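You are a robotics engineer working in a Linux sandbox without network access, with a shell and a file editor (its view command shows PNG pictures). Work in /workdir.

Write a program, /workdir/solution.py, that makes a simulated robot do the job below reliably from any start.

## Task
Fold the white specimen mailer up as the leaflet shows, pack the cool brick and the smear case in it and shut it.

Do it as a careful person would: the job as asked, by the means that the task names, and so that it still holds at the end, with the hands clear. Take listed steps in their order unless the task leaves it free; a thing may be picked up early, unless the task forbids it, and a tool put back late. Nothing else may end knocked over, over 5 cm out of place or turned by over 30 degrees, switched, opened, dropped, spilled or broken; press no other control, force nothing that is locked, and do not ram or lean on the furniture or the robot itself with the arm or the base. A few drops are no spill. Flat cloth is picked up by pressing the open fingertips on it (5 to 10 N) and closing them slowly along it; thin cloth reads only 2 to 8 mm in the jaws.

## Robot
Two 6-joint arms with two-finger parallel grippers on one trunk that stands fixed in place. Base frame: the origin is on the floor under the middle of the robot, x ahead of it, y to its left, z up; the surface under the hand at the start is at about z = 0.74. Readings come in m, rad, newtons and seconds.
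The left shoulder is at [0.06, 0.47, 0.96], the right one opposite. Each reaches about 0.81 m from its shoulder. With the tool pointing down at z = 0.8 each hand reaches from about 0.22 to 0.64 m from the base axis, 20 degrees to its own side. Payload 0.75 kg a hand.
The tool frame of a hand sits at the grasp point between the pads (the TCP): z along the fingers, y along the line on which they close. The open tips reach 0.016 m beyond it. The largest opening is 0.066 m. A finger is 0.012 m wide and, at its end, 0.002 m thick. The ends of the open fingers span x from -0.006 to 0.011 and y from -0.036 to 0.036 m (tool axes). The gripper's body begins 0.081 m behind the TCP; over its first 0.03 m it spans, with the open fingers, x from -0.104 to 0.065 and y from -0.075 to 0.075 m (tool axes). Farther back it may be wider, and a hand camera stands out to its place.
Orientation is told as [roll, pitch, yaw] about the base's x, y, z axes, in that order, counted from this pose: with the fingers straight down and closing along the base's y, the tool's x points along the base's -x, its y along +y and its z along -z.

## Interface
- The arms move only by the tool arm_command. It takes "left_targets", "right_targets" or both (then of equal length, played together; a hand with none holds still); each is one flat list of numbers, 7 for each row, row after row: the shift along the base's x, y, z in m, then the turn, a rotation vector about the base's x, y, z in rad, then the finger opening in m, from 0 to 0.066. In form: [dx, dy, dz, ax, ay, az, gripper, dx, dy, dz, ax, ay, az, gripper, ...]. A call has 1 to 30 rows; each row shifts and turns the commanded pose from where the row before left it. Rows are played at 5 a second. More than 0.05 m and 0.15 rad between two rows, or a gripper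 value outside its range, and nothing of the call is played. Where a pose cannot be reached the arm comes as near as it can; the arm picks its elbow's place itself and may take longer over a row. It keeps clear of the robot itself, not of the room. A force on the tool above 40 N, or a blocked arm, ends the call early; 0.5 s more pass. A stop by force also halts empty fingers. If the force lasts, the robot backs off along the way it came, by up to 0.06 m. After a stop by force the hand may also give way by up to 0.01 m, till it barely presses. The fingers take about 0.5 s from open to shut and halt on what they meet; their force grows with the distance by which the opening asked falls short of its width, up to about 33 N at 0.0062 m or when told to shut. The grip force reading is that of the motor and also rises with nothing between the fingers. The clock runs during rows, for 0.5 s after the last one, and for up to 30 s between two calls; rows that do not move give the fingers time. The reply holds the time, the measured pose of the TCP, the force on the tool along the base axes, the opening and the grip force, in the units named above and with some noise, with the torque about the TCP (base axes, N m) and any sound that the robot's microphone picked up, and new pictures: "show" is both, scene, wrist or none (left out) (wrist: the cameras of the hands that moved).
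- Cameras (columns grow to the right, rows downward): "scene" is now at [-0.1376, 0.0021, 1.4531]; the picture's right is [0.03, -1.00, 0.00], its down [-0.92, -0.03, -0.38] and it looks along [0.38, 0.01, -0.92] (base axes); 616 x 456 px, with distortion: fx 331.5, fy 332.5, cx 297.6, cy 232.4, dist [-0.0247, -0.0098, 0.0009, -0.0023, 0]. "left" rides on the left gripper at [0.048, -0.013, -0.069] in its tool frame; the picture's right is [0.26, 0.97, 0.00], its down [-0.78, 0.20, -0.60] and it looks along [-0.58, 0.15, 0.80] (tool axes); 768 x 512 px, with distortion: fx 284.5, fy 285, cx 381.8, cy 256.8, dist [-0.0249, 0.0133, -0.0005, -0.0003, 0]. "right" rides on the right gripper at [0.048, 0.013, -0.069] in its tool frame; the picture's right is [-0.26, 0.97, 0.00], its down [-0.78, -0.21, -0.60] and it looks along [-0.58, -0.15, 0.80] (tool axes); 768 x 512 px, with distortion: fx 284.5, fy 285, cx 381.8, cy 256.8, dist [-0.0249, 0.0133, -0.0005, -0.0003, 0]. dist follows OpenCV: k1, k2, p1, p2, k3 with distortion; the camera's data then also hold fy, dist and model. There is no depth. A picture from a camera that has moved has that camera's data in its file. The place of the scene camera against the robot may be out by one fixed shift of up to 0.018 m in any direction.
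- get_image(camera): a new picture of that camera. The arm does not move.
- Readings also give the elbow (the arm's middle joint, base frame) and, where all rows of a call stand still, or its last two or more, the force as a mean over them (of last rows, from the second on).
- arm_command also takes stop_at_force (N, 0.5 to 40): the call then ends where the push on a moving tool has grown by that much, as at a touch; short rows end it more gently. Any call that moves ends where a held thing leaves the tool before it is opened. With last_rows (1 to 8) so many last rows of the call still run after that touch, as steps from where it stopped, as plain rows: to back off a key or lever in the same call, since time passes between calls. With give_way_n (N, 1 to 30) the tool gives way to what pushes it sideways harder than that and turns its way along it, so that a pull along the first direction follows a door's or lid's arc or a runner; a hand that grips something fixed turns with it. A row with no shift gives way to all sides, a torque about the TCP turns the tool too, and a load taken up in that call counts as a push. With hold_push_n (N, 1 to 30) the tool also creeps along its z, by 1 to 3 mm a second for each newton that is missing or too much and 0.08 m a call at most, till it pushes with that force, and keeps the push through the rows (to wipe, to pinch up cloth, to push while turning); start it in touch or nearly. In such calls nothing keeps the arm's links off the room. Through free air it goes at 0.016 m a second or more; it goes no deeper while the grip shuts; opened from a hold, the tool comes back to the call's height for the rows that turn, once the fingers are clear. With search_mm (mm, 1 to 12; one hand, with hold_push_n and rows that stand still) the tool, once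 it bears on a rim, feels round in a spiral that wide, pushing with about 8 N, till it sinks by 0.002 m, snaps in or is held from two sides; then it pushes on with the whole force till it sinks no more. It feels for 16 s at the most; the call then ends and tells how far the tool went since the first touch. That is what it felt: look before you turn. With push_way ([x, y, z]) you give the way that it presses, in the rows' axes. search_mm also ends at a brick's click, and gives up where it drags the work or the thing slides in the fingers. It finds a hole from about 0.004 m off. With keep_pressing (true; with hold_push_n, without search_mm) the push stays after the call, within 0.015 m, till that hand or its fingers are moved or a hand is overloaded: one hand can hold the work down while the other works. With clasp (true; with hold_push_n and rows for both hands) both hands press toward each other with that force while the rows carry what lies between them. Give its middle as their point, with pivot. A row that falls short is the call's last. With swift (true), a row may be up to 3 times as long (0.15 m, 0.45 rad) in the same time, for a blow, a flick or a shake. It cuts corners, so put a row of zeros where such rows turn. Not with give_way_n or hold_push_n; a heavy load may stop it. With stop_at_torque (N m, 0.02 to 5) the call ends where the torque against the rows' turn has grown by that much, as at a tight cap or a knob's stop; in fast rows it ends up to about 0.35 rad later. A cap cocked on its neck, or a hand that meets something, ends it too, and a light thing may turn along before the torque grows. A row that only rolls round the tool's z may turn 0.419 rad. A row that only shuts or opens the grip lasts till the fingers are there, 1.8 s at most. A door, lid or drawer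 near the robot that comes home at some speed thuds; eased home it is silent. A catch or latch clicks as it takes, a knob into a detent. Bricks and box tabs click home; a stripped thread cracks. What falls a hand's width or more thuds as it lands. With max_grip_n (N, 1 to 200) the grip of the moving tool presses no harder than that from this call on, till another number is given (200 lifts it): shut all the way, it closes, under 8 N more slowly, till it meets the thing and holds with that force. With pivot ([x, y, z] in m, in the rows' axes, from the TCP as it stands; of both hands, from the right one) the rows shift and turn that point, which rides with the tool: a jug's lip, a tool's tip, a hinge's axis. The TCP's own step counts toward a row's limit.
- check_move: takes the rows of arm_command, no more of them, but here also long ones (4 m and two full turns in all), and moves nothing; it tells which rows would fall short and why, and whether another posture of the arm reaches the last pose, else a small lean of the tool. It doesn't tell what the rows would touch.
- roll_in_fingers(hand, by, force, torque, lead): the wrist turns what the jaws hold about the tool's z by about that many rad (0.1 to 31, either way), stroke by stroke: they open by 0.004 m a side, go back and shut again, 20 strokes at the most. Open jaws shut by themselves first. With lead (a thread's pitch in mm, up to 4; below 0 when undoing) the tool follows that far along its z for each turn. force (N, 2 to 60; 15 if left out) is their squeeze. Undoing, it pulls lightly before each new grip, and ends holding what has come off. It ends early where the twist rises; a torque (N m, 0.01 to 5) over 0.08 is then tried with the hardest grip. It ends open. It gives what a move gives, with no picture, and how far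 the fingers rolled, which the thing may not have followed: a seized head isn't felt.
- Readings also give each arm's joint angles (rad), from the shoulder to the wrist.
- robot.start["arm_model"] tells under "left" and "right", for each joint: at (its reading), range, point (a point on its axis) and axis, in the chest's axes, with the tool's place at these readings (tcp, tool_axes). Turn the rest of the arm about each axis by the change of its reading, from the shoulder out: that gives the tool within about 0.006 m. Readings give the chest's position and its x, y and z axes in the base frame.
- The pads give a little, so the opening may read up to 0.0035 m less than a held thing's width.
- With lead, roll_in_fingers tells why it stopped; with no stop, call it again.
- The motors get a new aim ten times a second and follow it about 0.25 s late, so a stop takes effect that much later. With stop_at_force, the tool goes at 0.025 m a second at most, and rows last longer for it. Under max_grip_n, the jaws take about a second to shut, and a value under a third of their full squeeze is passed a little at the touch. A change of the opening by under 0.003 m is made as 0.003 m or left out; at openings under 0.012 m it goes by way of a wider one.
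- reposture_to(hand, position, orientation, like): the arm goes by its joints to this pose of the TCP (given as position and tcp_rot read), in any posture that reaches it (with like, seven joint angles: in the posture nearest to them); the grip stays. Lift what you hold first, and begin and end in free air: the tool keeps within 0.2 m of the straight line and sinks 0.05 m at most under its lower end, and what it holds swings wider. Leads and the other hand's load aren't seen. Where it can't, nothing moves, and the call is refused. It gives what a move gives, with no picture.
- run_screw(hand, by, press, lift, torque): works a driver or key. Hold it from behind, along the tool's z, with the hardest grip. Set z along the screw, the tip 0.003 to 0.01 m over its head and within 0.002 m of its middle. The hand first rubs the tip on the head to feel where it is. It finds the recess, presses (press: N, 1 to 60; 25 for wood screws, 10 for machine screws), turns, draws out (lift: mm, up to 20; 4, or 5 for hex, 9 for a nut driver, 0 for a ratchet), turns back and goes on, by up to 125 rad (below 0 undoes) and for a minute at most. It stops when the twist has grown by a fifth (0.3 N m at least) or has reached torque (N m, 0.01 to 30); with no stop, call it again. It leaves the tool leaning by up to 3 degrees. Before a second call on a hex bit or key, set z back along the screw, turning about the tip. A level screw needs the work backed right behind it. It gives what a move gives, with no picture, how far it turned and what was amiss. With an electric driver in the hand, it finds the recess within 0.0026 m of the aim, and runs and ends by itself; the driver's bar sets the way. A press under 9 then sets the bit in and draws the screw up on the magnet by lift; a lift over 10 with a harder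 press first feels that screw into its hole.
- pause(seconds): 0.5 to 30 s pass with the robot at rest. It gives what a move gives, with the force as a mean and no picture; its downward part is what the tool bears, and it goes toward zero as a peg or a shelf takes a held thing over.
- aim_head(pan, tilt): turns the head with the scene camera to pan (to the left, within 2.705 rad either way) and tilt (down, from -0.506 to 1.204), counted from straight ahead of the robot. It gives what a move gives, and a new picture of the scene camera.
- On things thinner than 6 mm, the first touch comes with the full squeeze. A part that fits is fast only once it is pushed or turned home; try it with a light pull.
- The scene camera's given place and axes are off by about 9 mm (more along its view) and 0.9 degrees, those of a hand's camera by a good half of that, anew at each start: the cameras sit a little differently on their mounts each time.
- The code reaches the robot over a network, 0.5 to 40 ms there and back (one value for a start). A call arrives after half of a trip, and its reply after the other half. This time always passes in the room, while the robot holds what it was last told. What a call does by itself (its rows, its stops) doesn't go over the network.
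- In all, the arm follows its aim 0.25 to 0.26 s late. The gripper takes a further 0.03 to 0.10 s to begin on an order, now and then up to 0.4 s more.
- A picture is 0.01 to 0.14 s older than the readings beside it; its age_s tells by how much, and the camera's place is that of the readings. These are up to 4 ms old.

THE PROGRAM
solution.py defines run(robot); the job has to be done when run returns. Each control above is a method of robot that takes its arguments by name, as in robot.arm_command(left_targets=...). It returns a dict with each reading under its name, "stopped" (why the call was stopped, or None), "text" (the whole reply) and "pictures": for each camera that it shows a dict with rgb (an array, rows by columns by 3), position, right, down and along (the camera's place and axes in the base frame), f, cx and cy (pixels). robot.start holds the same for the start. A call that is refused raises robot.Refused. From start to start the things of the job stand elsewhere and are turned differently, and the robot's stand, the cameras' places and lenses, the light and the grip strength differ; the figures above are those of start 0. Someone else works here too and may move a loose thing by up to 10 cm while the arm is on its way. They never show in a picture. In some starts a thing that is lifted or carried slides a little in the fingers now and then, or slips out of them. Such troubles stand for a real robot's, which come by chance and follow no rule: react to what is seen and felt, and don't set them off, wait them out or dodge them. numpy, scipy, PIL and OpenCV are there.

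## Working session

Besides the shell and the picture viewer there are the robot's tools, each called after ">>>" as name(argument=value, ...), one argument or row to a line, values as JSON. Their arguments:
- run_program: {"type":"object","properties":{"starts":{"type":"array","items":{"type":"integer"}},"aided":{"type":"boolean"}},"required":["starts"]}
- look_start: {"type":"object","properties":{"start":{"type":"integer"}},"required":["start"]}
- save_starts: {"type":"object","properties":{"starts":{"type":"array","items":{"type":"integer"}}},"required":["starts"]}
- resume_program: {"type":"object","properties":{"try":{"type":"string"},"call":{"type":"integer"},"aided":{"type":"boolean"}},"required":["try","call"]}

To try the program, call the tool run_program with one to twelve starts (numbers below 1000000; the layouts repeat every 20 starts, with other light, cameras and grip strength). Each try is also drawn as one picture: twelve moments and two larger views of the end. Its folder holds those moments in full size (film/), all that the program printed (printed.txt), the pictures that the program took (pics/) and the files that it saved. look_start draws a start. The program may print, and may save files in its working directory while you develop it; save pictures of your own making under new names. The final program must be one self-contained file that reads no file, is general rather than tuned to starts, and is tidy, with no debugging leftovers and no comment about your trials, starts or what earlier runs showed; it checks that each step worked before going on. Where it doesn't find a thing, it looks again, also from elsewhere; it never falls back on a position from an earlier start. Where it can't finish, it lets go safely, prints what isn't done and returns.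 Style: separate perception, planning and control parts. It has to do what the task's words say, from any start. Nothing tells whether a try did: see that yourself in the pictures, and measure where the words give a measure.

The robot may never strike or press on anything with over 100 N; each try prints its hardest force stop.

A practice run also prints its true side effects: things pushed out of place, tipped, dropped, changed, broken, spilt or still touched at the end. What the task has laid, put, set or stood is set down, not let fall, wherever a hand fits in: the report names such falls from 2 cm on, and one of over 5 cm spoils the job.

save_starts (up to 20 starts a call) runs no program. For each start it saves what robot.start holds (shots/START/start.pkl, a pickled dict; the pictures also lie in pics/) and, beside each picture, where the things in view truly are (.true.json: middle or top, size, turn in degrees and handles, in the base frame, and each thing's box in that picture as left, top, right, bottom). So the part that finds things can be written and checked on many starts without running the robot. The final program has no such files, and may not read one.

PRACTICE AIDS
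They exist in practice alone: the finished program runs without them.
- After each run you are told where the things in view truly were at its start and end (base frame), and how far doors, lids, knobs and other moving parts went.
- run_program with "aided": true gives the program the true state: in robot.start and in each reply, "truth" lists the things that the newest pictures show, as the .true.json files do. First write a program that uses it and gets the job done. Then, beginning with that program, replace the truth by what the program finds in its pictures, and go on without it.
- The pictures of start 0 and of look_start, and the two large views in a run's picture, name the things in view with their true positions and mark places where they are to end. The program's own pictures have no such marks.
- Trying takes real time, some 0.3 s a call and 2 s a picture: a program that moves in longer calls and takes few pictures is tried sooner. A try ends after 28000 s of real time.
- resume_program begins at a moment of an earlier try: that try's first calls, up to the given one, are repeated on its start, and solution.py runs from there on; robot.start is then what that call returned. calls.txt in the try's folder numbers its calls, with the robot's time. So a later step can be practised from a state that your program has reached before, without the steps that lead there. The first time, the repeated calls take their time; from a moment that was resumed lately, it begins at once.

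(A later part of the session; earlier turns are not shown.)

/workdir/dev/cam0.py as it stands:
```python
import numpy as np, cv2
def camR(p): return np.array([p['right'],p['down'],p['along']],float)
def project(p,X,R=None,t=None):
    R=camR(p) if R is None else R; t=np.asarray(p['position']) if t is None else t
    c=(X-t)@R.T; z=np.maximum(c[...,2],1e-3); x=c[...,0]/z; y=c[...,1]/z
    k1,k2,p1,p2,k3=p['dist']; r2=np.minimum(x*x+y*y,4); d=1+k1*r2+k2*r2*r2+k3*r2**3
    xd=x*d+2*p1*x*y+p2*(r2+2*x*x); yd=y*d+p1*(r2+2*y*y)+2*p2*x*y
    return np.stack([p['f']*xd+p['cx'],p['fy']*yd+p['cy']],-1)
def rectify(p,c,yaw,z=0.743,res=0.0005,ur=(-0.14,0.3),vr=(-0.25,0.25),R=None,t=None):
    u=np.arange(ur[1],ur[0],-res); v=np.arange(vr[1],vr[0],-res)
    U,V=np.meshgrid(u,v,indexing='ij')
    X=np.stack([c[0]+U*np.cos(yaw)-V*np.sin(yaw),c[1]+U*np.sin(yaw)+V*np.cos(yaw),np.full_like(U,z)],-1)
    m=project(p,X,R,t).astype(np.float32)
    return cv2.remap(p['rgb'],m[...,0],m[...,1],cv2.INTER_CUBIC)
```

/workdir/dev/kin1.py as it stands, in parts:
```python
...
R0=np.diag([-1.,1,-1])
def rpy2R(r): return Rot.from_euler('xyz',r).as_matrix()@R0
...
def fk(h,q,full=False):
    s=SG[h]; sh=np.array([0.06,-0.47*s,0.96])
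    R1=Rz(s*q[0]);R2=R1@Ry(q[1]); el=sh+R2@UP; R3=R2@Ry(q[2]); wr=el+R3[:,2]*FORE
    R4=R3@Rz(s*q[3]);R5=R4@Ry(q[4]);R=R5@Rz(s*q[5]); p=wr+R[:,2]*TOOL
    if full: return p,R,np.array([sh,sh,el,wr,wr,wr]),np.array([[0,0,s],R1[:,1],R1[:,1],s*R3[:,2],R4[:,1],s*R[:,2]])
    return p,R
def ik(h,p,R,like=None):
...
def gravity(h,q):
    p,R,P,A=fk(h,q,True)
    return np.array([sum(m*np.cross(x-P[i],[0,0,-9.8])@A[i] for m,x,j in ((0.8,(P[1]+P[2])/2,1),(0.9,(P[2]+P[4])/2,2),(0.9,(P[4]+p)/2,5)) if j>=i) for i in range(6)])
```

>>> run_program(
  starts=[12],
)

```text
start 12: the program ran to its end; ended at 126 s after 114 calls; force stops 0; side effects: none; picture: runs/004_start12/film.png
truly, at the start (base frame, m): white specimen mailer middle [0.336, 0.004, 0.741], turned -88.0 degrees; cool brick middle [0.305, 0.377, 0.748], turned -115.0 degrees; white specimen mailer inside top [0.34, 0.004, 0.743], turned -88.0 degrees; smear case middle [0.434, -0.285, 0.748], turned 118.0 degrees; white specimen mailer left inner wall middle [0.328, 0.195, 0.741], turned to 0.0 degrees (shut 90.0, open 0.0); white specimen mailer left wall top middle [0.329, 0.164, 0.741], turned to 0.0 degrees (shut 90.0, open 0.0); white specimen mailer left outer wall middle [0.331, 0.131, 0.741], turned to -0.0 degrees (shut 90.0, open 0.0); white specimen mailer left back ear middle [0.415, 0.127, 0.741], turned to 0.0 degrees (shut 90.0, open 0.0); white specimen mailer left front ear middle [0.247, 0.12, 0.741], turned to -0.0 degrees (shut 90.0, open 0.0); white specimen mailer left lid wing middle [0.502, 0.119, 0.741], turned to 0.0 degrees (shut 90.0, open 0.0); white specimen mailer right front ear middle [0.257, -0.119, 0.741], turned to -0.0 degrees (shut 90.0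, open 0.0); white specimen mailer back wall middle [0.421, 0.007, 0.741], turned to -0.0 degrees (shut 90.0, open 0.0); white specimen mailer right outer wall middle [0.341, -0.123, 0.741], turned to -0.0 degrees (shut 90.0, open 0.0); white specimen mailer front wall middle [0.251, 0.0, 0.741], turned to 0.0 degrees (shut 90.0, open 0.0); white specimen mailer right wall top middle [0.342, -0.156, 0.741], turned to 0.0 degrees (shut 90.0, open 0.0); white specimen mailer right inner wall middle [0.344, -0.188, 0.741], turned to 0.0 degrees (shut 90.0, open 0.0)
truly, at the end (base frame, m): white specimen mailer middle [0.336, 0.004, 0.741], turned -88.0 degrees; cool brick middle [0.305, 0.377, 0.748], turned -115.0 degrees; white specimen mailer inside top [0.34, 0.004, 0.743], turned -88.0 degrees; smear case middle [0.434, -0.285, 0.748], turned 118.0 degrees; white specimen mailer back wall middle [0.421, 0.007, 0.741], turned to -0.0 degrees (shut 90.0, open 0.0); white specimen mailer left outer wall middle [0.331, 0.131, 0.741], turned to -0.0 degrees (shut 90.0, open 0.0); white specimen mailer left back ear middle [0.415, 0.127, 0.741], turned to 0.0 degrees (shut 90.0, open 0.0); white specimen mailer front wall middle [0.251, 0.0, 0.741], turned to 0.0 degrees (shut 90.0, open 0.0); white specimen mailer left wall top middle [0.329, 0.164, 0.741], turned to 0.0 degrees (shut 90.0, open 0.0); white specimen mailer left front ear middle [0.247, 0.12, 0.741], turned to -0.0 degrees (shut 90.0, open 0.0); white specimen mailer lid middle [0.505, 0.011, 0.741], turned to -0.0 degrees (shut 90.0, open 0.0); white specimen mailer left inner wall middle [0.328, 0.195, 0.741], turned to 0.0 degrees (shut 90.0, open 0.0); white specimen mailer right outer wall middle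 [0.341, -0.123, 0.741], turned to -0.0 degrees (shut 90.0, open 0.0); white specimen mailer left lid wing middle [0.502, 0.119, 0.741], turned to 0.0 degrees (shut 90.0, open 0.0); white specimen mailer right back ear middle [0.425, -0.112, 0.741], turned to 0.0 degrees (shut 90.0, open 0.0); white specimen mailer right front ear middle [0.257, -0.119, 0.741], turned to -0.0 degrees (shut 90.0, open 0.0)
truly, parts that move: white specimen mailer left inner wall turns from 90 (shut) to 0 (open) degrees: 0 at the start, 0 to 0 on the way, 0 at the end; white specimen mailer left wall top turns from 90 (shut) to 0 (open) degrees: 0 at the start, 0 to 0 on the way, 0 at the end; white specimen mailer left outer wall turns from 90 (shut) to 0 (open) degrees: -0 at the start, -0 to -0 on the way, -0 at the end; white specimen mailer left back ear turns from 90 (shut) to 0 (open) degrees: 0 at the start, 0 to 0 on the way, 0 at the end; white specimen mailer left front ear turns from 90 (shut) to 0 (open) degrees: -0 at the start, -0 to -0 on the way, -0 at the end; white specimen mailer left lid wing turns from 90 (shut) to 0 (open) degrees: 0 at the start, 0 to 0 on the way, 0 at the end; white specimen mailer right front ear turns from 90 (shut) to 0 (open) degrees: -0 at the start, -0 to -0 on the way, -0 at the end; white specimen mailer back wall turns from 90 (shut) to 0 (open) degrees: -0 at the start, -0 to -0 on the way, -0 at the end
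ft_grip_force: 0.2
left_joint angles: [0.731, 0.581, 0.0, 1.876, 1.705, 0.696, -2.281]
left_elbow: [0.22, 0.3268, 1.178]
right_position: [0.3617, -0.1011, 0.947]
right_tcp_rot: [0.026, 0.206, 1.298]
right_contact_force: [-3.3, -5.1, -1.6]
right_mean force: [-3.76, -4.95, -1.04]
right_torque: [0.1, -0.08, 0.05]
right_width: 0.0659
right_grip_force: 0.1
right_joint angles: [0.908, 0.599, 0.0, 1.08, -0.054, 1.665, -0.389]
right_elbow: [0.194, -0.2979, 1.1739]
left joints allow a turn about the tool's z of: [0.698, -5.236]
chest position: [-0.0001, 0.0001, 0.9599]
chest axes: [[1.0, 0.0, 0.0], [0.0, 1.0, 0.0], [0.0, 0.0, 1.0]]
head pan, tilt: [0.274, 0.836]
time_s: 124.0
left_position: [0.3575, 0.0317, 0.8376]
left_tcp_rot: [-0.035, -1.0, -1.546]
left_contact_force: [-1.0, 0.4, 0.9]
left_mean force: [-0.84, 0.42, 0.78]
left_torque: [0.01, 0.02, 0.08]
left_width: 0.0
left_grip_force: 25.4
left_joint angles: [0.731, 0.581, 0.0, 1.876, 1.705, 0.696, -2.281]
left_elbow: [0.22, 0.3268, 1.178]
right_position: [0.3617, -0.1011, 0.947]
right_tcp_rot: [0.026, 0.206, 1.298]
right_contact_force: [-4.0, -5.2, -1.7]
right_mean force: [-3.95, -4.99, -0.95]
right_torque: [0.1, -0.02, -0.03]
right_width: 0.0659
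right_grip_force: 0.1
right_joint angles: [0.908, 0.599, 0.0, 1.08, -0.054, 1.665, -0.389]
right_elbow: [0.194, -0.2979, 1.1739]
left joints allow a turn about the tool's z of: [0.698, -5.236]
chest position: [-0.0001, 0.0001, 0.9599]
chest axes: [[1.0, 0.0, 0.0], [0.0, 1.0, 0.0], [0.0, 0.0, 1.0]]
head pan, tilt: [0.274, 0.836]
time_s: 126.0
left_position: [0.3565, 0.0379, 0.8242]
left_tcp_rot: [-0.059, -0.667, -0.96]
left_contact_force: [0.4, -0.4, -2.4]
left_torque: [-0.02, 0.04, 0.02]
left_width: 0.0659
left_grip_force: 0.1
left_joint angles: [0.944, 0.487, 0.0, 1.89, 0.606, 0.122, -0.616]
left_elbow: [0.173, 0.314, 1.1969]
left hand out of reach, approached as far as the arm can: row 6 (row 6: the arm can't take that pose from this posture; short by 0.001 m and 0.105 rad)
right_position: [0.3617, -0.1011, 0.947]
right_tcp_rot: [0.026, 0.206, 1.298]
right_contact_force: [-4.0, -5.3, -1.8]
right_torque: [0.14, -0.07, -0.03]
right_width: 0.0659
right_grip_force: 0.0
right_joint angles: [0.908, 0.599, 0.0, 1.08, -0.054, 1.665, -0.389]
right_elbow: [0.194, -0.2979, 1.1739]
left joints allow a turn about the tool's z of: [2.443, -3.84]
chest position: [-0.0001, 0.0001, 0.9599]
chest axes: [[1.0, 0.0, 0.0], [0.0, 1.0, 0.0], [0.0, 0.0, 1.0]]
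head pan, tilt: [0.274, 0.836]
```

```bash
cd /workdir; python3 - <<'E'
import sys; sys.path.insert(0,'/workdir/dev')
from kin1 import *
import pickle,cv2
np.set_printoptions(precision=4,suppress=True,linewidth=200)
log=pickle.load(open('runs/004_start12/log.pkl','rb'))
for h in ('left','right'):
  E=[]
  for c,r in log:
    q=np.array(r[h+'_joint angles'])[J]; p,R=fk(h,q)
    E.append(np.r_[p-r[h+'_position'],Rot.from_matrix(R@rpy2R(r[h+'_tcp_rot']).T).as_rotvec(),ik(h,r[h+'_position'],rpy2R(r[h+'_tcp_rot']))-q])
  print(np.mean(E,0),np.std(E,0),sep='\n')
np.set_printoptions(precision=1,suppress=True,linewidth=200)
h='right'
pq=pc=None
for i,(c,r) in enumerate(log[:50]):
    q=np.array(r[h+'_joint angles'])[J]; qc=ik(h,*c[h],like=q)
    if pq is not None: print(i,'dcmd',(qc-pc)*1000,'dq',(q-pq)*1000,'err',(q-qc)*1000,(r[h+'_position']-c[h][0])*1000,r[h+'_contact_force'],'short' in r['text'])
    pq,pc=q,qc
for s in range(20):
    d=pickle.load(open(f'shots/{s}/start.pkl','rb')); print(d['chest position'],d['head pan, tilt'],d['left_position'],d['right_position'],d['pictures']['left']['f'],d['pictures']['left']['cx'],d['pictures']['scene']['f'],d['pictures']['scene']['position']*1000)
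L=pickle.load(open('runs/004_start12/log2.pkl','rb'))
print(L[0][1].keys())
ims=[a['pictures']['right']['rgb'][::-1,::-1,::-1] for r,a,b in L[:4]]
cv2.imwrite('/tmp/a.png',np.vstack([np.hstack(ims[:2]),np.hstack(ims[2:])]))
E
```

```text
[-0.      0.     -0.0002  0.0004  0.0002 -0.0009 -0.0001 -0.0006  0.0002  0.0003 -0.0001  0.0006]
[0.0003 0.0002 0.0003 0.0008 0.0011 0.0009 0.0006 0.0009 0.0009 0.0011 0.001  0.0013]
[-0.0001  0.     -0.0002  0.      0.0004  0.001  -0.0001 -0.0004 -0.     -0.0002  0.      0.0011]
[0.0002 0.0003 0.0003 0.0008 0.0011 0.0011 0.0007 0.0008 0.0009 0.001  0.001  0.0013]
1 dcmd [-858.2 -672.3  933.1    0.7 -276.4 -855.1] dq [-876. -679.  922.   12. -252. -876.] err [-18.4  -5.2 -12.7  12.   26.4 -23.4] [-1.2 -2.4  5.4] [2.9, 0.4, 0.6] False
2 dcmd [ 181.7  908.2 -598.5  371.9  150.1 -879.8] dq [ 190.  903. -573.  368.  142. -852.] err [-10.1 -10.4  12.8   8.1  18.3   4.4] [-4.  -4.4  4.3] [-4.0, -1.4, 0.5] False
3 dcmd [ -4.9 -20.1  48.3  -1.5 -24.8 -14.2] dq [  0.   2.  30.   0. -16. -14.] err [-5.1 11.7 -5.5  9.6 27.1  4.7] [-2.8 -1.  -0.1] [2.6, 1.6, -1.3] False
4 dcmd [-12.1  11.7 -27.8  -5.9  18.8  -3.9] dq [-14.   0. -11.  -1.   9.  -7.] err [-7.  -0.  11.3 14.5 17.3  1.6] [-5.3 -1.9  0.5] [-1.7, -1.5, -0.5] False
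5 dcmd [ -0.6 -10.   15.3  -0.1  -4.8  -2.4] dq [-2.  0.  0.  0.  0. -4.] err [-8.4  9.9 -4.  14.6 22.1 -0. ] [-2.2 -1.  -0. ] [3.6, 1.0, 0.4] False
6 dcmd [ 0.   2.1 -6.6 -0.1  4.1  1.6] dq [0. 0. 0. 0. 0. 0.] err [-8.4  7.8  2.6 14.7 17.9 -1.6] [-3.3 -1.5 -0.7] [1.8, 0.7, -1.7] False
7 dcmd [ -7.4   0.4 -12.4  -3.6  13.5  -1.7] dq [-5.  0. -5. -4. 14.  0.] err [-6.1  7.4  9.9 14.3 18.5  0.1] [-5.3 -1.9 -1.9] [-2.3, 0.3, -0.8] False
8 dcmd [ 3.2 -2.6 -2.9  1.3  4.2  4.5] dq [ 0.  0. -7.  0.  3.  0.] err [-9.2 10.   5.8 13.  17.3 -4.4] [-3.6 -2.8 -2.6] [-1.4, -0.2, -1.3] False
9 dcmd [0. 0. 0. 0. 0. 0.] dq [0. 0. 0. 0. 0. 0.] err [-9.2 10.   5.8 13.  17.3 -4.4] [-3.5 -2.7 -2.5] [-2.1, -1.3, -2.1] False
10 dcmd [ 196.7 -438.   643.9 -307.3 -721.2 1606.3] dq [ 203. -451.  639. -316. -729. 1601.] err [-3.  -3.   0.9  4.3  9.5 -9.7] [-1.5 -1.1  0.7] [3.4, 2.4, -2.0] False
11 dcmd [  4.8 -62.5  43.2  -1.3  19.1   6.5] dq [  6. -64.  44.  -1.  14.   9.] err [-1.8 -4.5  1.7  4.6  4.4 -7.2] [-0.6 -0.2  1.3] [3.6, 3.1, -1.2] False
12 dcmd [  0.4   2.8  20.3   1.2 -23.1  -1.3] dq [  0.   0.  19.   0. -18.   0.] err [-2.1 -7.3  0.4  3.4  9.5 -5.8] [-1.2 -0.5  2.4] [3.0, 1.1, -0.1] False
13 dcmd [-13.4  -6.4 -14.   -0.2  20.9 -12.5] dq [-8. -4.  1.  0. 12. -9.] err [ 3.3 -4.9 15.4  3.6  0.6 -2.4] [-5.6 -1.8 -1.9] [0.0, 0.2, -3.1] False
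14 dcmd [ 4.  -7.7  0.9 -0.6  6.6  4.7] dq [ 0. -7. -1.  0. 11.  0.] err [-0.7 -4.2 13.4  4.2  5.1 -7.1] [-5.  -2.6 -1.5] [0.5, 0.4, -3.0] False
15 dcmd [ 7.9 -9.9  4.1 -0.8  5.5  8.7] dq [ 7. -7.  0.  0.  3.  7.] err [-1.7 -1.4  9.4  5.   2.6 -8.7] [-3.4 -2.3 -1.5] [0.3, -0.6, -2.5] False
16 dcmd [ 0.3 -5.6  4.5 -0.1  1.1  0.4] dq [ 0. -7.  0.  0.  2.  2.] err [-1.9 -2.8  4.9  5.1  3.4 -7.1] [-2.1 -1.2  0.1] [1.7, 0.6, -1.7] False
17 dcmd [0. 0. 0. 0. 0. 0.] dq [0. 0. 0. 0. 0. 0.] err [-1.9 -2.8  4.9  5.1  3.4 -7.1] [-2.1 -1.2  0.1] [1.2, 1.4, -2.6] False
18 dcmd [  -57.5   625.7  -885.4    60.9   539.9 -1094.9] dq [  -60.   622.  -883.    78.   548. -1091.] err [-4.5 -6.5  7.3 22.2 11.6 -3.2] [-3.9  0.8  2.7] [-4.7, -1.8, -0.6] False
19 dcmd [ -8.5 -48.4  77.9  -1.3 -28.4 -11.2] dq [ -8. -20.  66.  -2. -24. -12.] err [-4.  21.9 -4.6 21.4 16.  -4.1] [-4.   0.1 -7. ] [5.7, 3.9, -0.8] False
20 dcmd [  7.4  16.4 -50.8   0.9  33.4  10.8] dq [  1.  -1. -35.   0.  28.   5.] err [-10.5   4.5  11.2  20.5  10.6  -9.8] [-4.5 -2.7 -3.7] [-1.7, -1.0, -1.7] False
21 dcmd [  0.7   3.7 -10.8   0.    7.    1.5] dq [  0.   0. -14.   0.   7.   1.] err [-11.2   0.9   8.   20.5  10.6 -10.3] [-3.4 -2.3 -1.2] [-4.4, -2.7, -0.4] False
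22 dcmd [-2.6 -6.2  3.3 -0.7  3.2 -2.1] dq [0. 0. 0. 0. 3. 0.] err [-8.5  7.1  4.7 21.2 10.4 -8.2] [-3.7 -1.1 -3.3] [0.0, 0.2, -0.9] False
23 dcmd [ 1.   1.3  8.4  0.4 -9.8 -0.2] dq [ 0.  0.  0.  0. -2.  0.] err [-9.5  5.7 -3.7 20.7 18.2 -8. ] [-2.4 -0.9 -0.4] [2.4, 1.5, 0.4] False
24 dcmd [ 3.3 -5.5 10.9  0.9 -5.7  2.4] dq [  0.   0.  14.   0. -10.   0.] err [-12.8  11.2  -0.6  19.8  14.  -10.4] [-2.  -2.4 -3.1] [4.3, 2.3, 0.1] False
25 dcmd [0. 0. 0. 0. 0. 0.] dq [0. 0. 0. 0. 0. 0.] err [-12.8  11.2  -0.6  19.8  14.  -10.4] [-2.  -2.4 -3.1] [4.5, 1.4, -0.9] False
26 dcmd [-330.7 -190.3  338.8  531.9 -207.2 -832.7] dq [-329. -178.  332.  514. -201. -818.] err [-11.1  23.5  -7.5   2.   20.2   4.3] [-1.1 -3.5 -6.4] [4.1, 0.3, -1.7] False
27 dcmd [ -9.4 -16.7   7.4  -4.8  12.2  -0.8] dq [ -6. -18.  10.   5.  12.  -7.] err [-7.7 22.2 -4.9 11.7 20.  -1.9] [-2.5 -0.6 -5.3] [4.7, 0.9, -2.6] False
28 dcmd [-22.    1.1  24.2   0.5  -9.3 -32.4] dq [-22.  -2.  19.   0.   0. -30.] err [ -7.7  19.1 -10.   11.3  29.3   0.5] [-2.3 -0.8 -3.1] [4.5, -0.1, -0.9] False
29 dcmd [-10.7  15.  -18.2  -3.8   7.9  -5.7] dq [-9.  0.  0. -2.  0. -7.] err [-6.   4.1  8.1 13.  21.4 -0.8] [-5.6 -0.4 -1.4] [-2.5, 0.0, -0.3] False
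30 dcmd [-7.2 -7.1  6.2 -2.2  4.3 -4.6] dq [-7.  0.  0. -2.  4. -3.] err [-5.8 11.2  2.  13.3 21.1  0.7] [-3.9 -0.1 -2.8] [0.5, 0.4, -1.1] False
31 dcmd [ -1.4 -12.3   9.6  -1.1   2.9   0.7] dq [ 0. -5.  2. -1.  5.  0.] err [-4.4 18.5 -5.7 13.3 23.2  0. ] [-2.5  0.5 -3.7] [3.9, 0.5, -1.2] False
32 dcmd [-0.6  0.5 -3.1 -0.8  2.4  1.2] dq [-2.  0.  0. -2.  4.  0.] err [-5.7 18.1 -2.6 12.1 24.8 -1.1] [-3.6 -0.2 -4. ] [2.3, 1.0, -2.2] False
33 dcmd [0. 0. 0. 0. 0. 0.] dq [0. 0. 0. 0. 0. 0.] err [-5.7 18.1 -2.6 12.1 24.8 -1.1] [-3.6 -0.2 -4. ] [1.9, 1.1, -1.9] False
34 dcmd [ 524.7  199.5 -407.5 -462.4  104.1 1384.7] dq [ 526.  169. -384. -463.   73. 1372.] err [ -4.5 -12.4  20.9  11.5  -6.3 -13.8] [-2.5 -2.4  0.8] [-3.2, -2.0, 0.1] False
35 dcmd [-40.2 -66.1 158.1   0.9 -84.4 -54.7] dq [-46. -41. 140.   0. -70. -53.] err [-10.2  12.6   2.8  10.6   8.1 -12.1] [-1.3 -3.7 -5.6] [5.4, 3.2, -1.3] False
36 dcmd [ 18.3   8.  -17.7   1.4   6.7  19. ] dq [18.  0. -6.  0.  0. 14.] err [-10.5   4.7  14.5   9.2   1.3 -17.1] [-2.2 -5.8 -5.3] [-1.1, -0.7, -1.8] False
37 dcmd [ 5.7 -7.7 13.9  1.  -7.   4.2] dq [ 8.  0.  4.  0. -3.  5.] err [ -8.2  12.3   4.6   8.1   5.3 -16.3] [-1.1 -3.7 -6.1] [5.7, 2.7, -1.5] False
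38 dcmd [-4.4  1.3 -3.4 -0.6  2.8 -3.8] dq [ 0.  0.  0.  0. -2.  0.] err [ -3.7  11.1   8.1   8.8   0.5 -12.5] [-3.  -2.6 -6.6] [2.5, 2.4, -2.2] False
39 dcmd [-2.5 -4.9 11.2  0.1 -5.8 -3.6] dq [-3. -4. 12.  0. -4. -1.] err [-4.2 12.   8.9  8.6  2.3 -9.9] [-3.2 -2.7 -6.8] [4.5, 3.1, -0.8] False
40 dcmd [-2.2 -1.7  6.   0.  -3.9 -2.9] dq [-2. -3.  7.  0. -5. -2.] err [-3.9 10.7  9.8  8.6  1.2 -9. ] [-3.4 -2.7 -6.4] [4.3, 4.3, -1.4] False
41 dcmd [0. 0. 0. 0. 0. 0.] dq [0. 0. 0. 0. 0. 0.] err [-3.9 10.7  9.8  8.6  1.2 -9. ] [-3.4 -2.7 -6.4] [4.8, 3.8, -1.2] False
42 dcmd [ -17.4 -119.4  168.2   45.1   15.   253.5] dq [ -14. -130.  171.   42.   11.  255.] err [-0.5  0.1 12.6  5.5 -2.8 -7.6] [-3.4 -1.5 -3.1] [4.0, 2.6, -2.1] False
43 dcmd [-28.4 -26.5  11.5  -6.4  19.9 -22.2] dq [-30. -20.   7.  -2.  20. -19.] err [-2.2  6.6  8.1  9.9 -2.7 -4.4] [-2.5 -0.8 -4. ] [2.7, 2.8, -1.5] False
44 dcmd [ 27.9 -42.   68.    7.2 -30.6  19.2] dq [ 25. -42.  63.   2. -20.  14.] err [-5.   6.6  3.1  4.7  7.9 -9.6] [-1.7 -2.1 -2.3] [3.9, 3.8, -1.5] False
45 dcmd [-3.3  3.9 -0.8 -0.3 -2.4 -3.7] dq [ 0.  0.  0.  0. -4.  0.] err [-1.7  2.7  3.9  5.   6.2 -5.9] [-2.3 -1.  -1.1] [3.7, 2.6, -0.6] False
46 dcmd [-3.7 -0.8  3.5 -0.5 -2.  -4. ] dq [-2.  0.  3.  0. -2.  0.] err [-0.   3.5  3.4  5.5  6.2 -1.9] [-2.9 -0.6 -1.5] [3.0, 3.0, -0.9] False
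47 dcmd [-2.9 -7.1  8.9 -0.4 -1.3 -3. ] dq [-3. -4.  7.  0. -1. -4.] err [-0.1  6.6  1.5  5.9  6.4 -2.9] [-2.7 -0.5 -2.8] [5.1, 3.2, -0.9] False
48 dcmd [ 0.7 -0.3  1.6  0.2 -1.4  0.3] dq [0. 0. 0. 0. 0. 0.] err [-0.8  6.8 -0.1  5.6  7.8 -3.1] [-2.3 -0.6 -2.5] [4.9, 2.8, -1.4] False
49 dcmd [0. 0. 0. 0. 0. 0.] dq [0. 0. 0. 0. 0. 0.] err [-0.8  6.8 -0.1  5.6  7.8 -3.1] [-2.3 -0.6 -2.5] [2.9, 2.7, -0.4] False
[0.0001, -0.0001, 0.9599] [0.031, 1.176] [0.3434, 0.0775, 0.9717] [0.4461, -0.3602, 0.9802] 284.5 381.8 331.5 [-137.6    2.1 1453.1]
[-0.0, 0.0, 0.9599] [0.344, 1.115] [0.4071, 0.3046, 0.9717] [0.285, -0.0401, 1.0595] 284.5 381.8 304.1 [-135.8   25.5 1457.6]
[0.0, -0.0001, 0.96] [-0.044, 1.129] [0.2669, 0.1096, 1.067] [0.362, -0.2066, 1.0047] 284.5 381.8 314.6 [-132.8   -3.2 1456.5]
[0.0, -0.0002, 0.96] [-0.166, 1.051] [0.2874, 0.0187, 1.0575] [0.3446, -0.3891, 1.0219] 284.5 381.8 289.1 [-126.3  -13.4 1462.7]
[0.0001, -0.0001, 0.9598] [-0.065, 1.011] [0.3219, 0.1463, 1.0427] [0.32, -0.1482, 1.0395] 284.5 381.8 307.2 [-121.8   -5.4 1466. ]
[0.0002, 0.0002, 0.9601] [-0.265, 1.096] [0.2814, 0.0627, 1.0688] [0.3643, -0.202, 1.0063] 284.5 381.8 299.0 [-132.2  -20.2 1459.1]
[-0.0001, -0.0001, 0.96] [0.155, 1.028] [0.3697, 0.2938, 0.9682] [0.3408, -0.0868, 0.9799] 284.5 381.8 314.2 [-124.2   13.  1464.6]
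[-0.0, -0.0002, 0.9601] [-0.335, 0.939] [0.2875, -0.0069, 0.9881] [0.35, -0.3883, 1.0483] 284.5 381.8 339.1 [-120.5  -30.  1472.3]
[-0.0, -0.0001, 0.9601] [0.059, 1.192] [0.3782, 0.1739, 0.9757] [0.3329, -0.1147, 0.9847] 284.5 381.8 291.6 [-139.3    4.1 1452. ]
[-0.0, -0.0001, 0.96] [-0.115, 0.824] [0.4031, 0.3713, 0.9926] [0.3442, -0.071, 0.9722] 284.5 381.8 292.3 [-107.3  -11.5 1483.2]
[-0.0, 0.0001, 0.96] [-0.293, 1.079] [0.3458, 0.066, 1.021] [0.341, -0.242, 1.0666] 284.5 381.8 323.2 [-131.3  -22.8 1460.3]
[0.0001, -0.0, 0.96] [-0.07, 0.841] [0.3222, 0.1441, 1.039] [0.3783, -0.1736, 0.9699] 284.5 381.8 317.9 [-108.    -6.9 1481.7]
[-0.0001, 0.0001, 0.9599] [0.274, 0.836] [0.3677, 0.1966, 0.9762] [0.2771, -0.0796, 1.0422] 284.5 381.8 287.2 [-111.1   26.9 1482.2]
[0.0, -0.0001, 0.9599] [0.162, 0.853] [0.3821, 0.2357, 1.0324] [0.3508, -0.6857, 0.9863] 284.5 381.8 312.0 [-110.    15.9 1480.4]
[0.0001, 0.0, 0.9601] [-0.056, 1.145] [0.3554, 0.3168, 1.0616] [0.2863, -0.0286, 1.0168] 284.5 381.8 354.1 [-134.4   -4.  1455.4]
[-0.0, 0.0002, 0.9599] [-0.211, 0.953] [0.341, 0.0902, 0.9912] [0.36, -0.2102, 1.0556] 284.5 381.8 340.2 [-118.5  -18.8 1471.1]
[0.0, -0.0001, 0.96] [-0.178, 1.143] [0.3487, 0.045, 0.9933] [0.3952, -0.372, 1.0252] 284.5 381.8 326.9 [-135.3  -12.9 1455.4]
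[-0.0001, -0.0, 0.9601] [-0.169, 0.991] [0.2852, 0.0443, 1.0531] [0.434, -0.2593, 0.9803] 284.5 381.8 340.4 [-121.2  -14.6 1467.6]
[-0.0, -0.0001, 0.96] [-0.061, 1.183] [0.3208, 0.148, 1.0625] [0.4424, -0.2538, 0.9894] 284.5 381.8 312.5 [-138.4   -4.1 1452.6]
[0.0, 0.0002, 0.96] [0.134, 1.105] [0.3632, 0.2057, 1.007] [0.3301, -0.1233, 1.0134] 284.5 381.8 286.0 [-131.1   10.3 1458.4]
dict_keys(['stopped', 'text', 'taken', 'pictures'])
```

View /tmp/a.png

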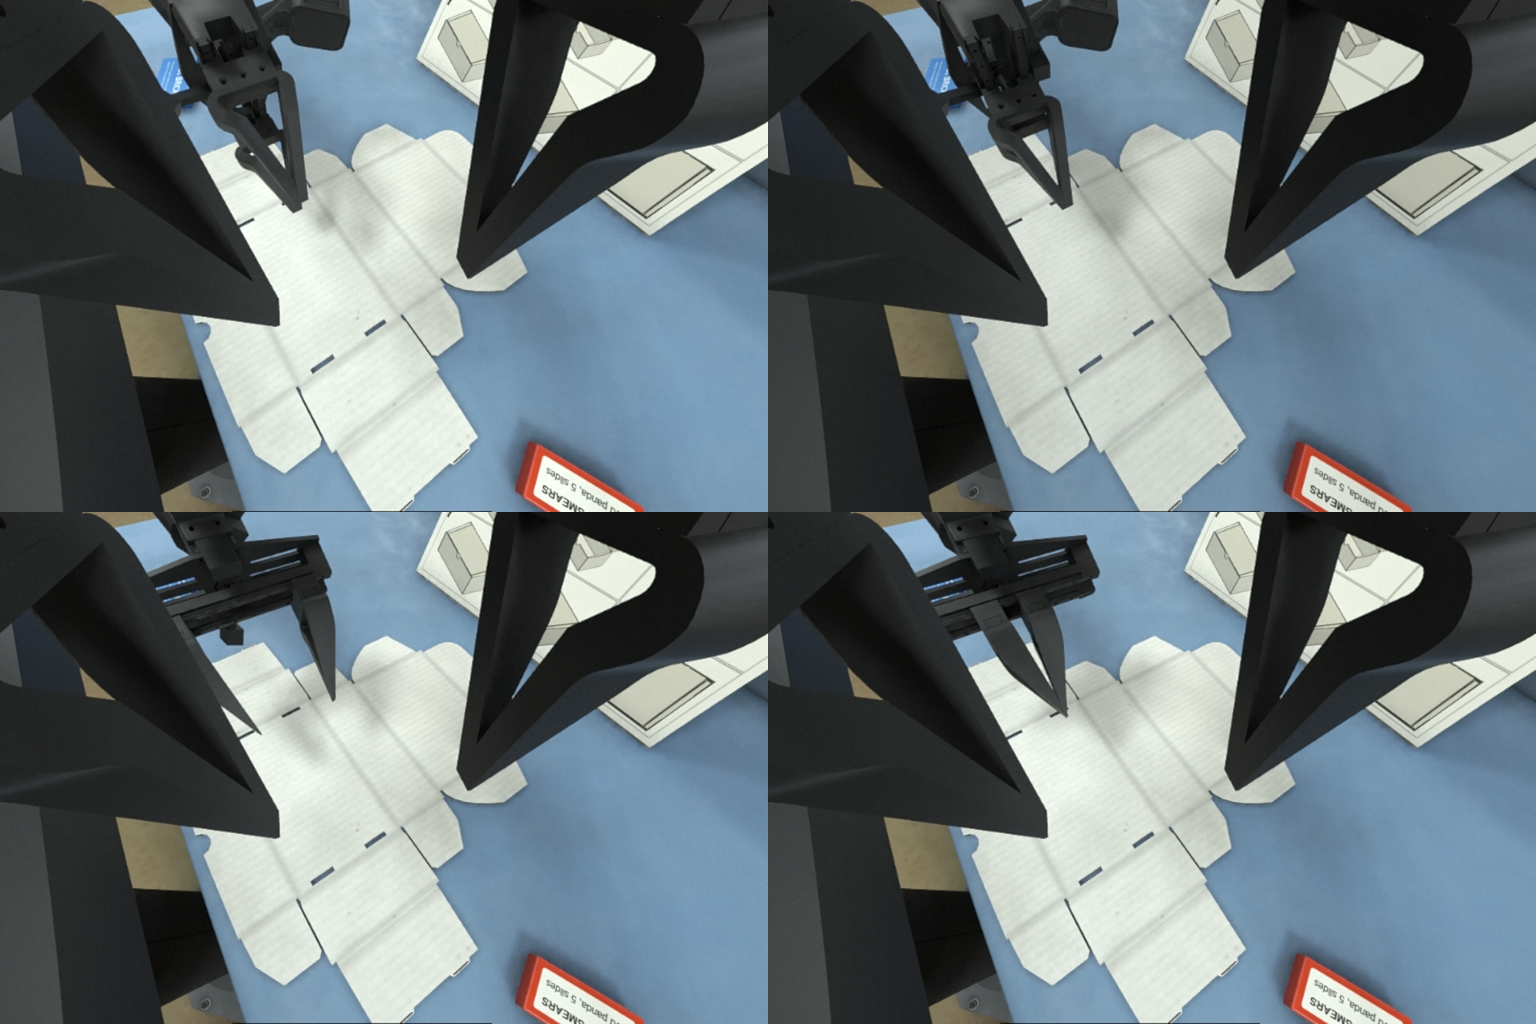

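```bash
cd /workdir; cat > /tmp/vh.py <<'E'
import sys; sys.path.insert(0,'/workdir/dev')
from fit0 import *; from kin1 import *
cal={'right':(np.radians([-0.05,-0.14,0.05,0.02,-0.03,1.66]),np.radians([-0.44,-0.26,0.15]),np.array([5.8,-3.5,-1.4])/1000),
     'left':(np.radians([-0.27,-0.1,0.11,0.75,-0.29,0.19]),np.radians([-0.07,-0.49,0.02]),np.array([2.5,-2.1,1.6])/1000)}
def true(h,r):
    p=np.array(r[h+'_position']);R=rpy2R(r[h+'_tcp_rot']); q=ik(h,p,R,np.array(r[h+'_joint angles'])[J])
    if q is None: q=np.array(r[h+'_joint angles'])[J]
    return fk(h,q+cal[h][0]),(p,R)
def cam(h,r,pic):
    (p,R),(pr,Rr)=true(h,r); tc=Rr.T@(pic['position']-pr);Rc=Rr.T@camR(pic).T
    return (R@Rot.from_rotvec(cal[h][1]).as_matrix()@Rc).T,p+R@(tc+cal[h][2])
L=pickle.load(open('runs/004_start12/log2.pkl','rb'))
def planeview(pic,Rc,tc,p,R,ax,off):
    a=np.arange(-0.12,0.12,0.0003);z=np.arange(-0.2,0.03,0.0003);Z,A=np.meshgrid(z,a,indexing='ij')
    X=np.stack([A,A*0+off,Z] if ax==0 else [A*0+off,A,Z],-1)
    m=project(pic,X@R.T+p,Rc,tc).astype(np.float32)
    im=cv2.remap(pic['rgb'],m[...,0],m[...,1],cv2.INTER_CUBIC); im=(255*(im/255.)**0.55).astype(np.uint8)[...,::-1].copy()
    for k in range(-120,121,20): x=int((k+120)/0.3); cv2.line(im,(x,0),(x,800),(0,0,255) if k==0 else (0,200,200),1); cv2.putText(im,str(k),(x+2,12),0,0.4,(0,0,255))
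    for k in range(-200,31,20): y=int((k+200)/0.3); cv2.line(im,(0,y),(800,y),(0,0,255) if k==0 else (0,200,200),1); cv2.putText(im,str(k),(2,y-2),0,0.4,(0,0,255))
    return im
ims=[]
for i,ax,off in ((1,0,0.0),(2,1,0.0)):
    r,a,b=L[i]; pic=a['pictures']['right']; Rc,tc=cam('right',r,pic); (p,R),_=true('left',r)
    print(R.T@(tc-p))
    ims.append(planeview(pic,Rc,tc,p,R,ax,off))
cv2.imwrite('/tmp/a.png',np.hstack(ims))
log=pickle.load(open('runs/003_start12/log.pkl','rb'))
P=[(h,r) for r in log[1:] for h in r['pictures']]
ims=[(255*(P[i][1]['pictures'][P[i][0]]['rgb']/255.)**0.5).astype(np.uint8)[...,::-1] for i in (12,13,14,15)]
cv2.imwrite('/tmp/b.png',np.vstack([np.hstack(ims[:2]),np.hstack(ims[2:])]))
E
python3 /tmp/vh.py
```

```text
[ 0.02886872 -0.24977472  0.03498166]
[-0.25000924 -0.02497833  0.03950945]
```

View /tmp/a.png

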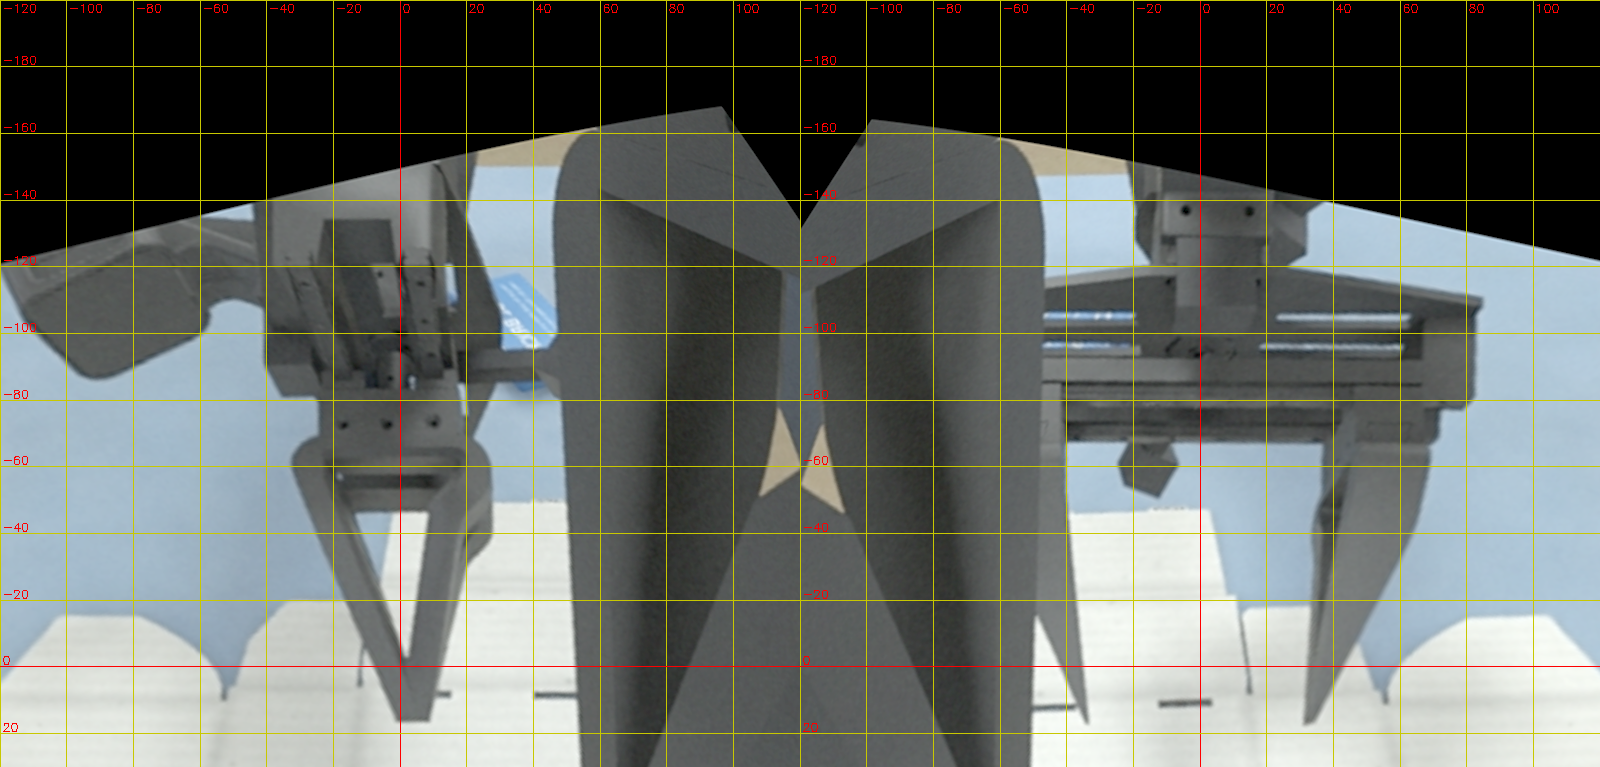

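View /tmp/b.png

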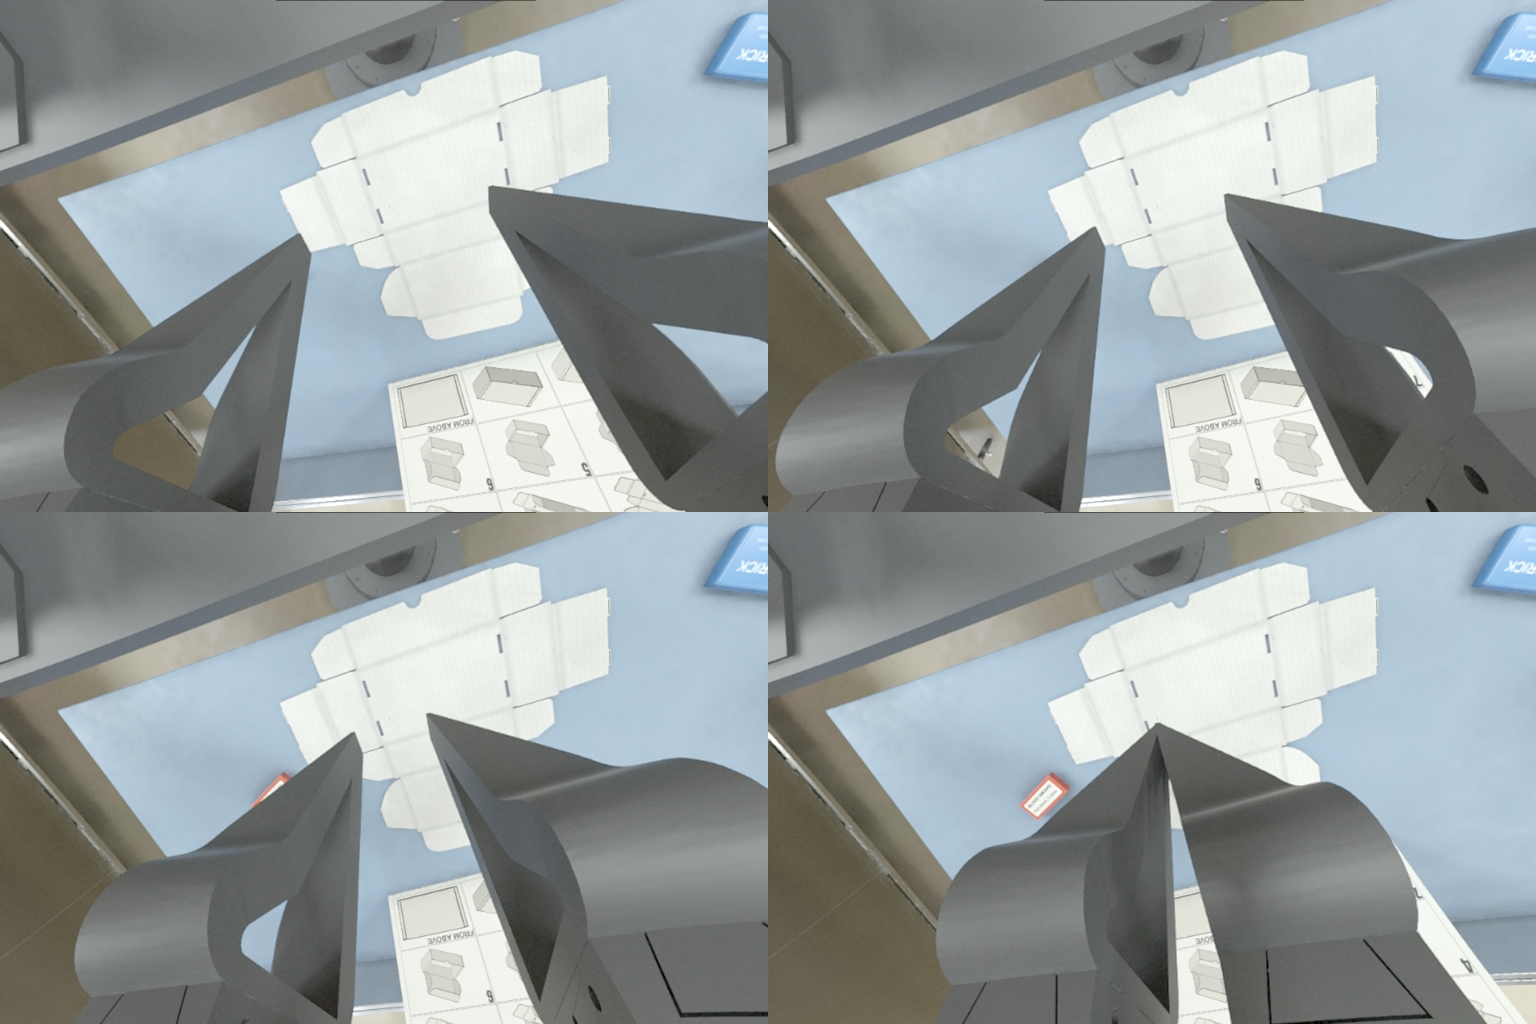

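```bash
cd /workdir; cat > /tmp/j.py <<'E'
import sys; sys.path.insert(0,'/workdir/dev')
from kin1 import *
import pickle,cv2
np.set_printoptions(precision=2,suppress=True,linewidth=200)
log=pickle.load(open('runs/004_start12/log.pkl','rb'))
im=np.full((900,1800,3),255,np.uint8)
for hi,h in enumerate(('left','right')):
  for mode in (0,1):
    err=[];tau=[];G=[];D=[]
    c0=log[0][0][h]; dR=c0[1].T@R0 if mode else np.eye(3)
    pq=None
    for c,r in log:
        qm=np.array(r[h+'_joint angles'])[J]; q=ik(h,r[h+'_position'],rpy2R(r[h+'_tcp_rot']),qm); qc=ik(h,c[h][0],c[h][1]@dR,like=q)
        p,R,P,A=fk(h,q,True); F=np.array(r.get(h+'_mean force',r[h+'_contact_force']));T=np.array(r[h+'_torque'])
        err.append(q-qc); tau.append([np.cross(A[i],p-P[i])@F+A[i]@T for i in range(6)]); G.append(gravity(h,q)); D.append(q-pq if pq is not None else q*0); pq=q
    err,tau,G,D=map(np.array,(err,tau,G,D))
    for i in range(6):
        X=np.c_[tau[:,i],G[:,i],np.ones(len(G))]; k=np.linalg.lstsq(X[1:],err[1:,i]*1000,rcond=None)[0]
        m=abs(D[:,i])>0.012; X2=np.c_[np.sign(D[m,i]),G[m,i],np.ones(m.sum())]; k2=np.linalg.lstsq(X2,err[m,i]*1000,rcond=None)[0]
        print(h,mode,i,k,'res %.1f std %.1f'%(np.std((X@k-err[:,i]*1000)[1:]),np.std(err[:,i]*1000)),'| fric',k2,'res %.1f'%np.std(X2@k2-err[m,i]*1000),'tau std %.2f'%tau[:,i].std())
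        if mode:
          for a,b,d in zip(tau[:,i],err[:,i],D[:,i]): cv2.circle(im,(int(150+300*i+a*(50 if i<3 else 400)),int(225+450*hi-b*7000)),2,(0,0,255) if d>0.004 else (255,0,0) if d<-0.004 else (0,150,0),-1)
cv2.imwrite('/tmp/a.png',im)
E
python3 /tmp/j.py
```

```text
left 0 0 [ 4.16  0.   -4.03] res 5.1 std 5.1 | fric [-1.61  0.   -4.08] res 4.1 tau std 0.24
left 0 1 [ 8.41  1.87 -8.98] res 9.0 std 9.7 | fric [-12.67   2.61 -16.63] res 4.4 tau std 0.38
left 0 2 [ 6.33 -0.78 10.71] res 4.9 std 7.6 | fric [-8.43 -6.62 29.13] res 6.0 tau std 0.93
left 0 3 [ -3.98 -19.13   2.54] res 8.0 std 8.5 | fric [ -5.03 -21.62   1.54] res 6.2 tau std 0.13
left 0 4 [ -4.53 -25.99  -3.26] res 7.0 std 8.0 | fric [ -4.72 -28.42  -3.07] res 5.8 tau std 0.51
left 0 5 [-78.78  -0.    -1.82] res 8.0 std 8.2 | fric [-2.75  0.   -2.94] res 7.0 tau std 0.02
left 1 0 [ 1.73  0.   -0.48] res 3.7 std 3.7 | fric [-2.5   0.   -0.12] res 2.7 tau std 0.24
left 1 1 [  5.56   3.73 -16.2 ] res 8.6 std 9.7 | fric [-11.04   2.99 -14.73] res 6.1 tau std 0.38
left 1 2 [ 6.36 -5.87 15.9 ] res 4.5 std 7.6 | fric [ -8.09 -11.    32.1 ] res 5.5 tau std 0.93
left 1 3 [-34.68  15.75  -5.91] res 13.4 std 14.3 | fric [ -6.49   9.54 -15.47] res 17.0 tau std 0.13
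left 1 4 [-1.39 20.26 14.28] res 4.4 std 5.4 | fric [-2.9  14.97 14.08] res 4.4 tau std 0.51
left 1 5 [-124.57    0.     10.  ] res 14.6 std 14.9 | fric [-6.73 -0.   13.31] res 16.0 tau std 0.02
right 0 0 [ 0.83  0.   -6.19] res 4.9 std 5.0 | fric [ 1.19  0.   -6.66] res 4.3 tau std 0.26
right 0 1 [ 12.13   4.26 -29.33] res 10.2 std 11.8 | fric [-15.15   5.12 -37.82] res 5.8 tau std 0.34
right 0 2 [ 5.47 -4.62 23.05] res 6.2 std 8.3 | fric [ -7.14 -15.98  60.55] res 8.0 tau std 0.95
right 0 3 [ -0.46 -32.15   5.52] res 5.9 std 7.5 | fric [ 0.77 -6.21  8.99] res 6.2 tau std 0.10
right 0 4 [ -2.77 -29.71   5.8 ] res 8.0 std 9.6 | fric [ -3.05 -36.81   4.84] res 7.5 tau std 0.57
right 0 5 [46.96  0.   -6.01] res 7.1 std 7.2 | fric [-4.35  0.   -6.54] res 7.0 tau std 0.02
right 1 0 [ 0.74  0.   -1.28] res 3.1 std 3.1 | fric [ 0.37  0.   -1.78] res 3.1 tau std 0.26
right 1 1 [ 10.87   3.13 -18.64] res 9.8 std 10.9 | fric [-14.72   4.33 -29.17] res 3.5 tau std 0.34
right 1 2 [ 5.64 -8.77 29.26] res 4.0 std 7.4 | fric [ -7.21 -18.04  59.54] res 5.6 tau std 0.95
right 1 3 [2.04 9.97 0.57] res 3.8 std 4.1 | fric [-0.6  28.8   2.98] res 4.3 tau std 0.10
right 1 4 [-2.65  6.22 18.39] res 4.2 std 4.6 | fric [-3.21  2.27 18.36] res 4.9 tau std 0.57
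right 1 5 [24.99  0.    1.19] res 6.1 std 6.1 | fric [-4.89 -0.    0.93] res 7.0 tau std 0.02
```

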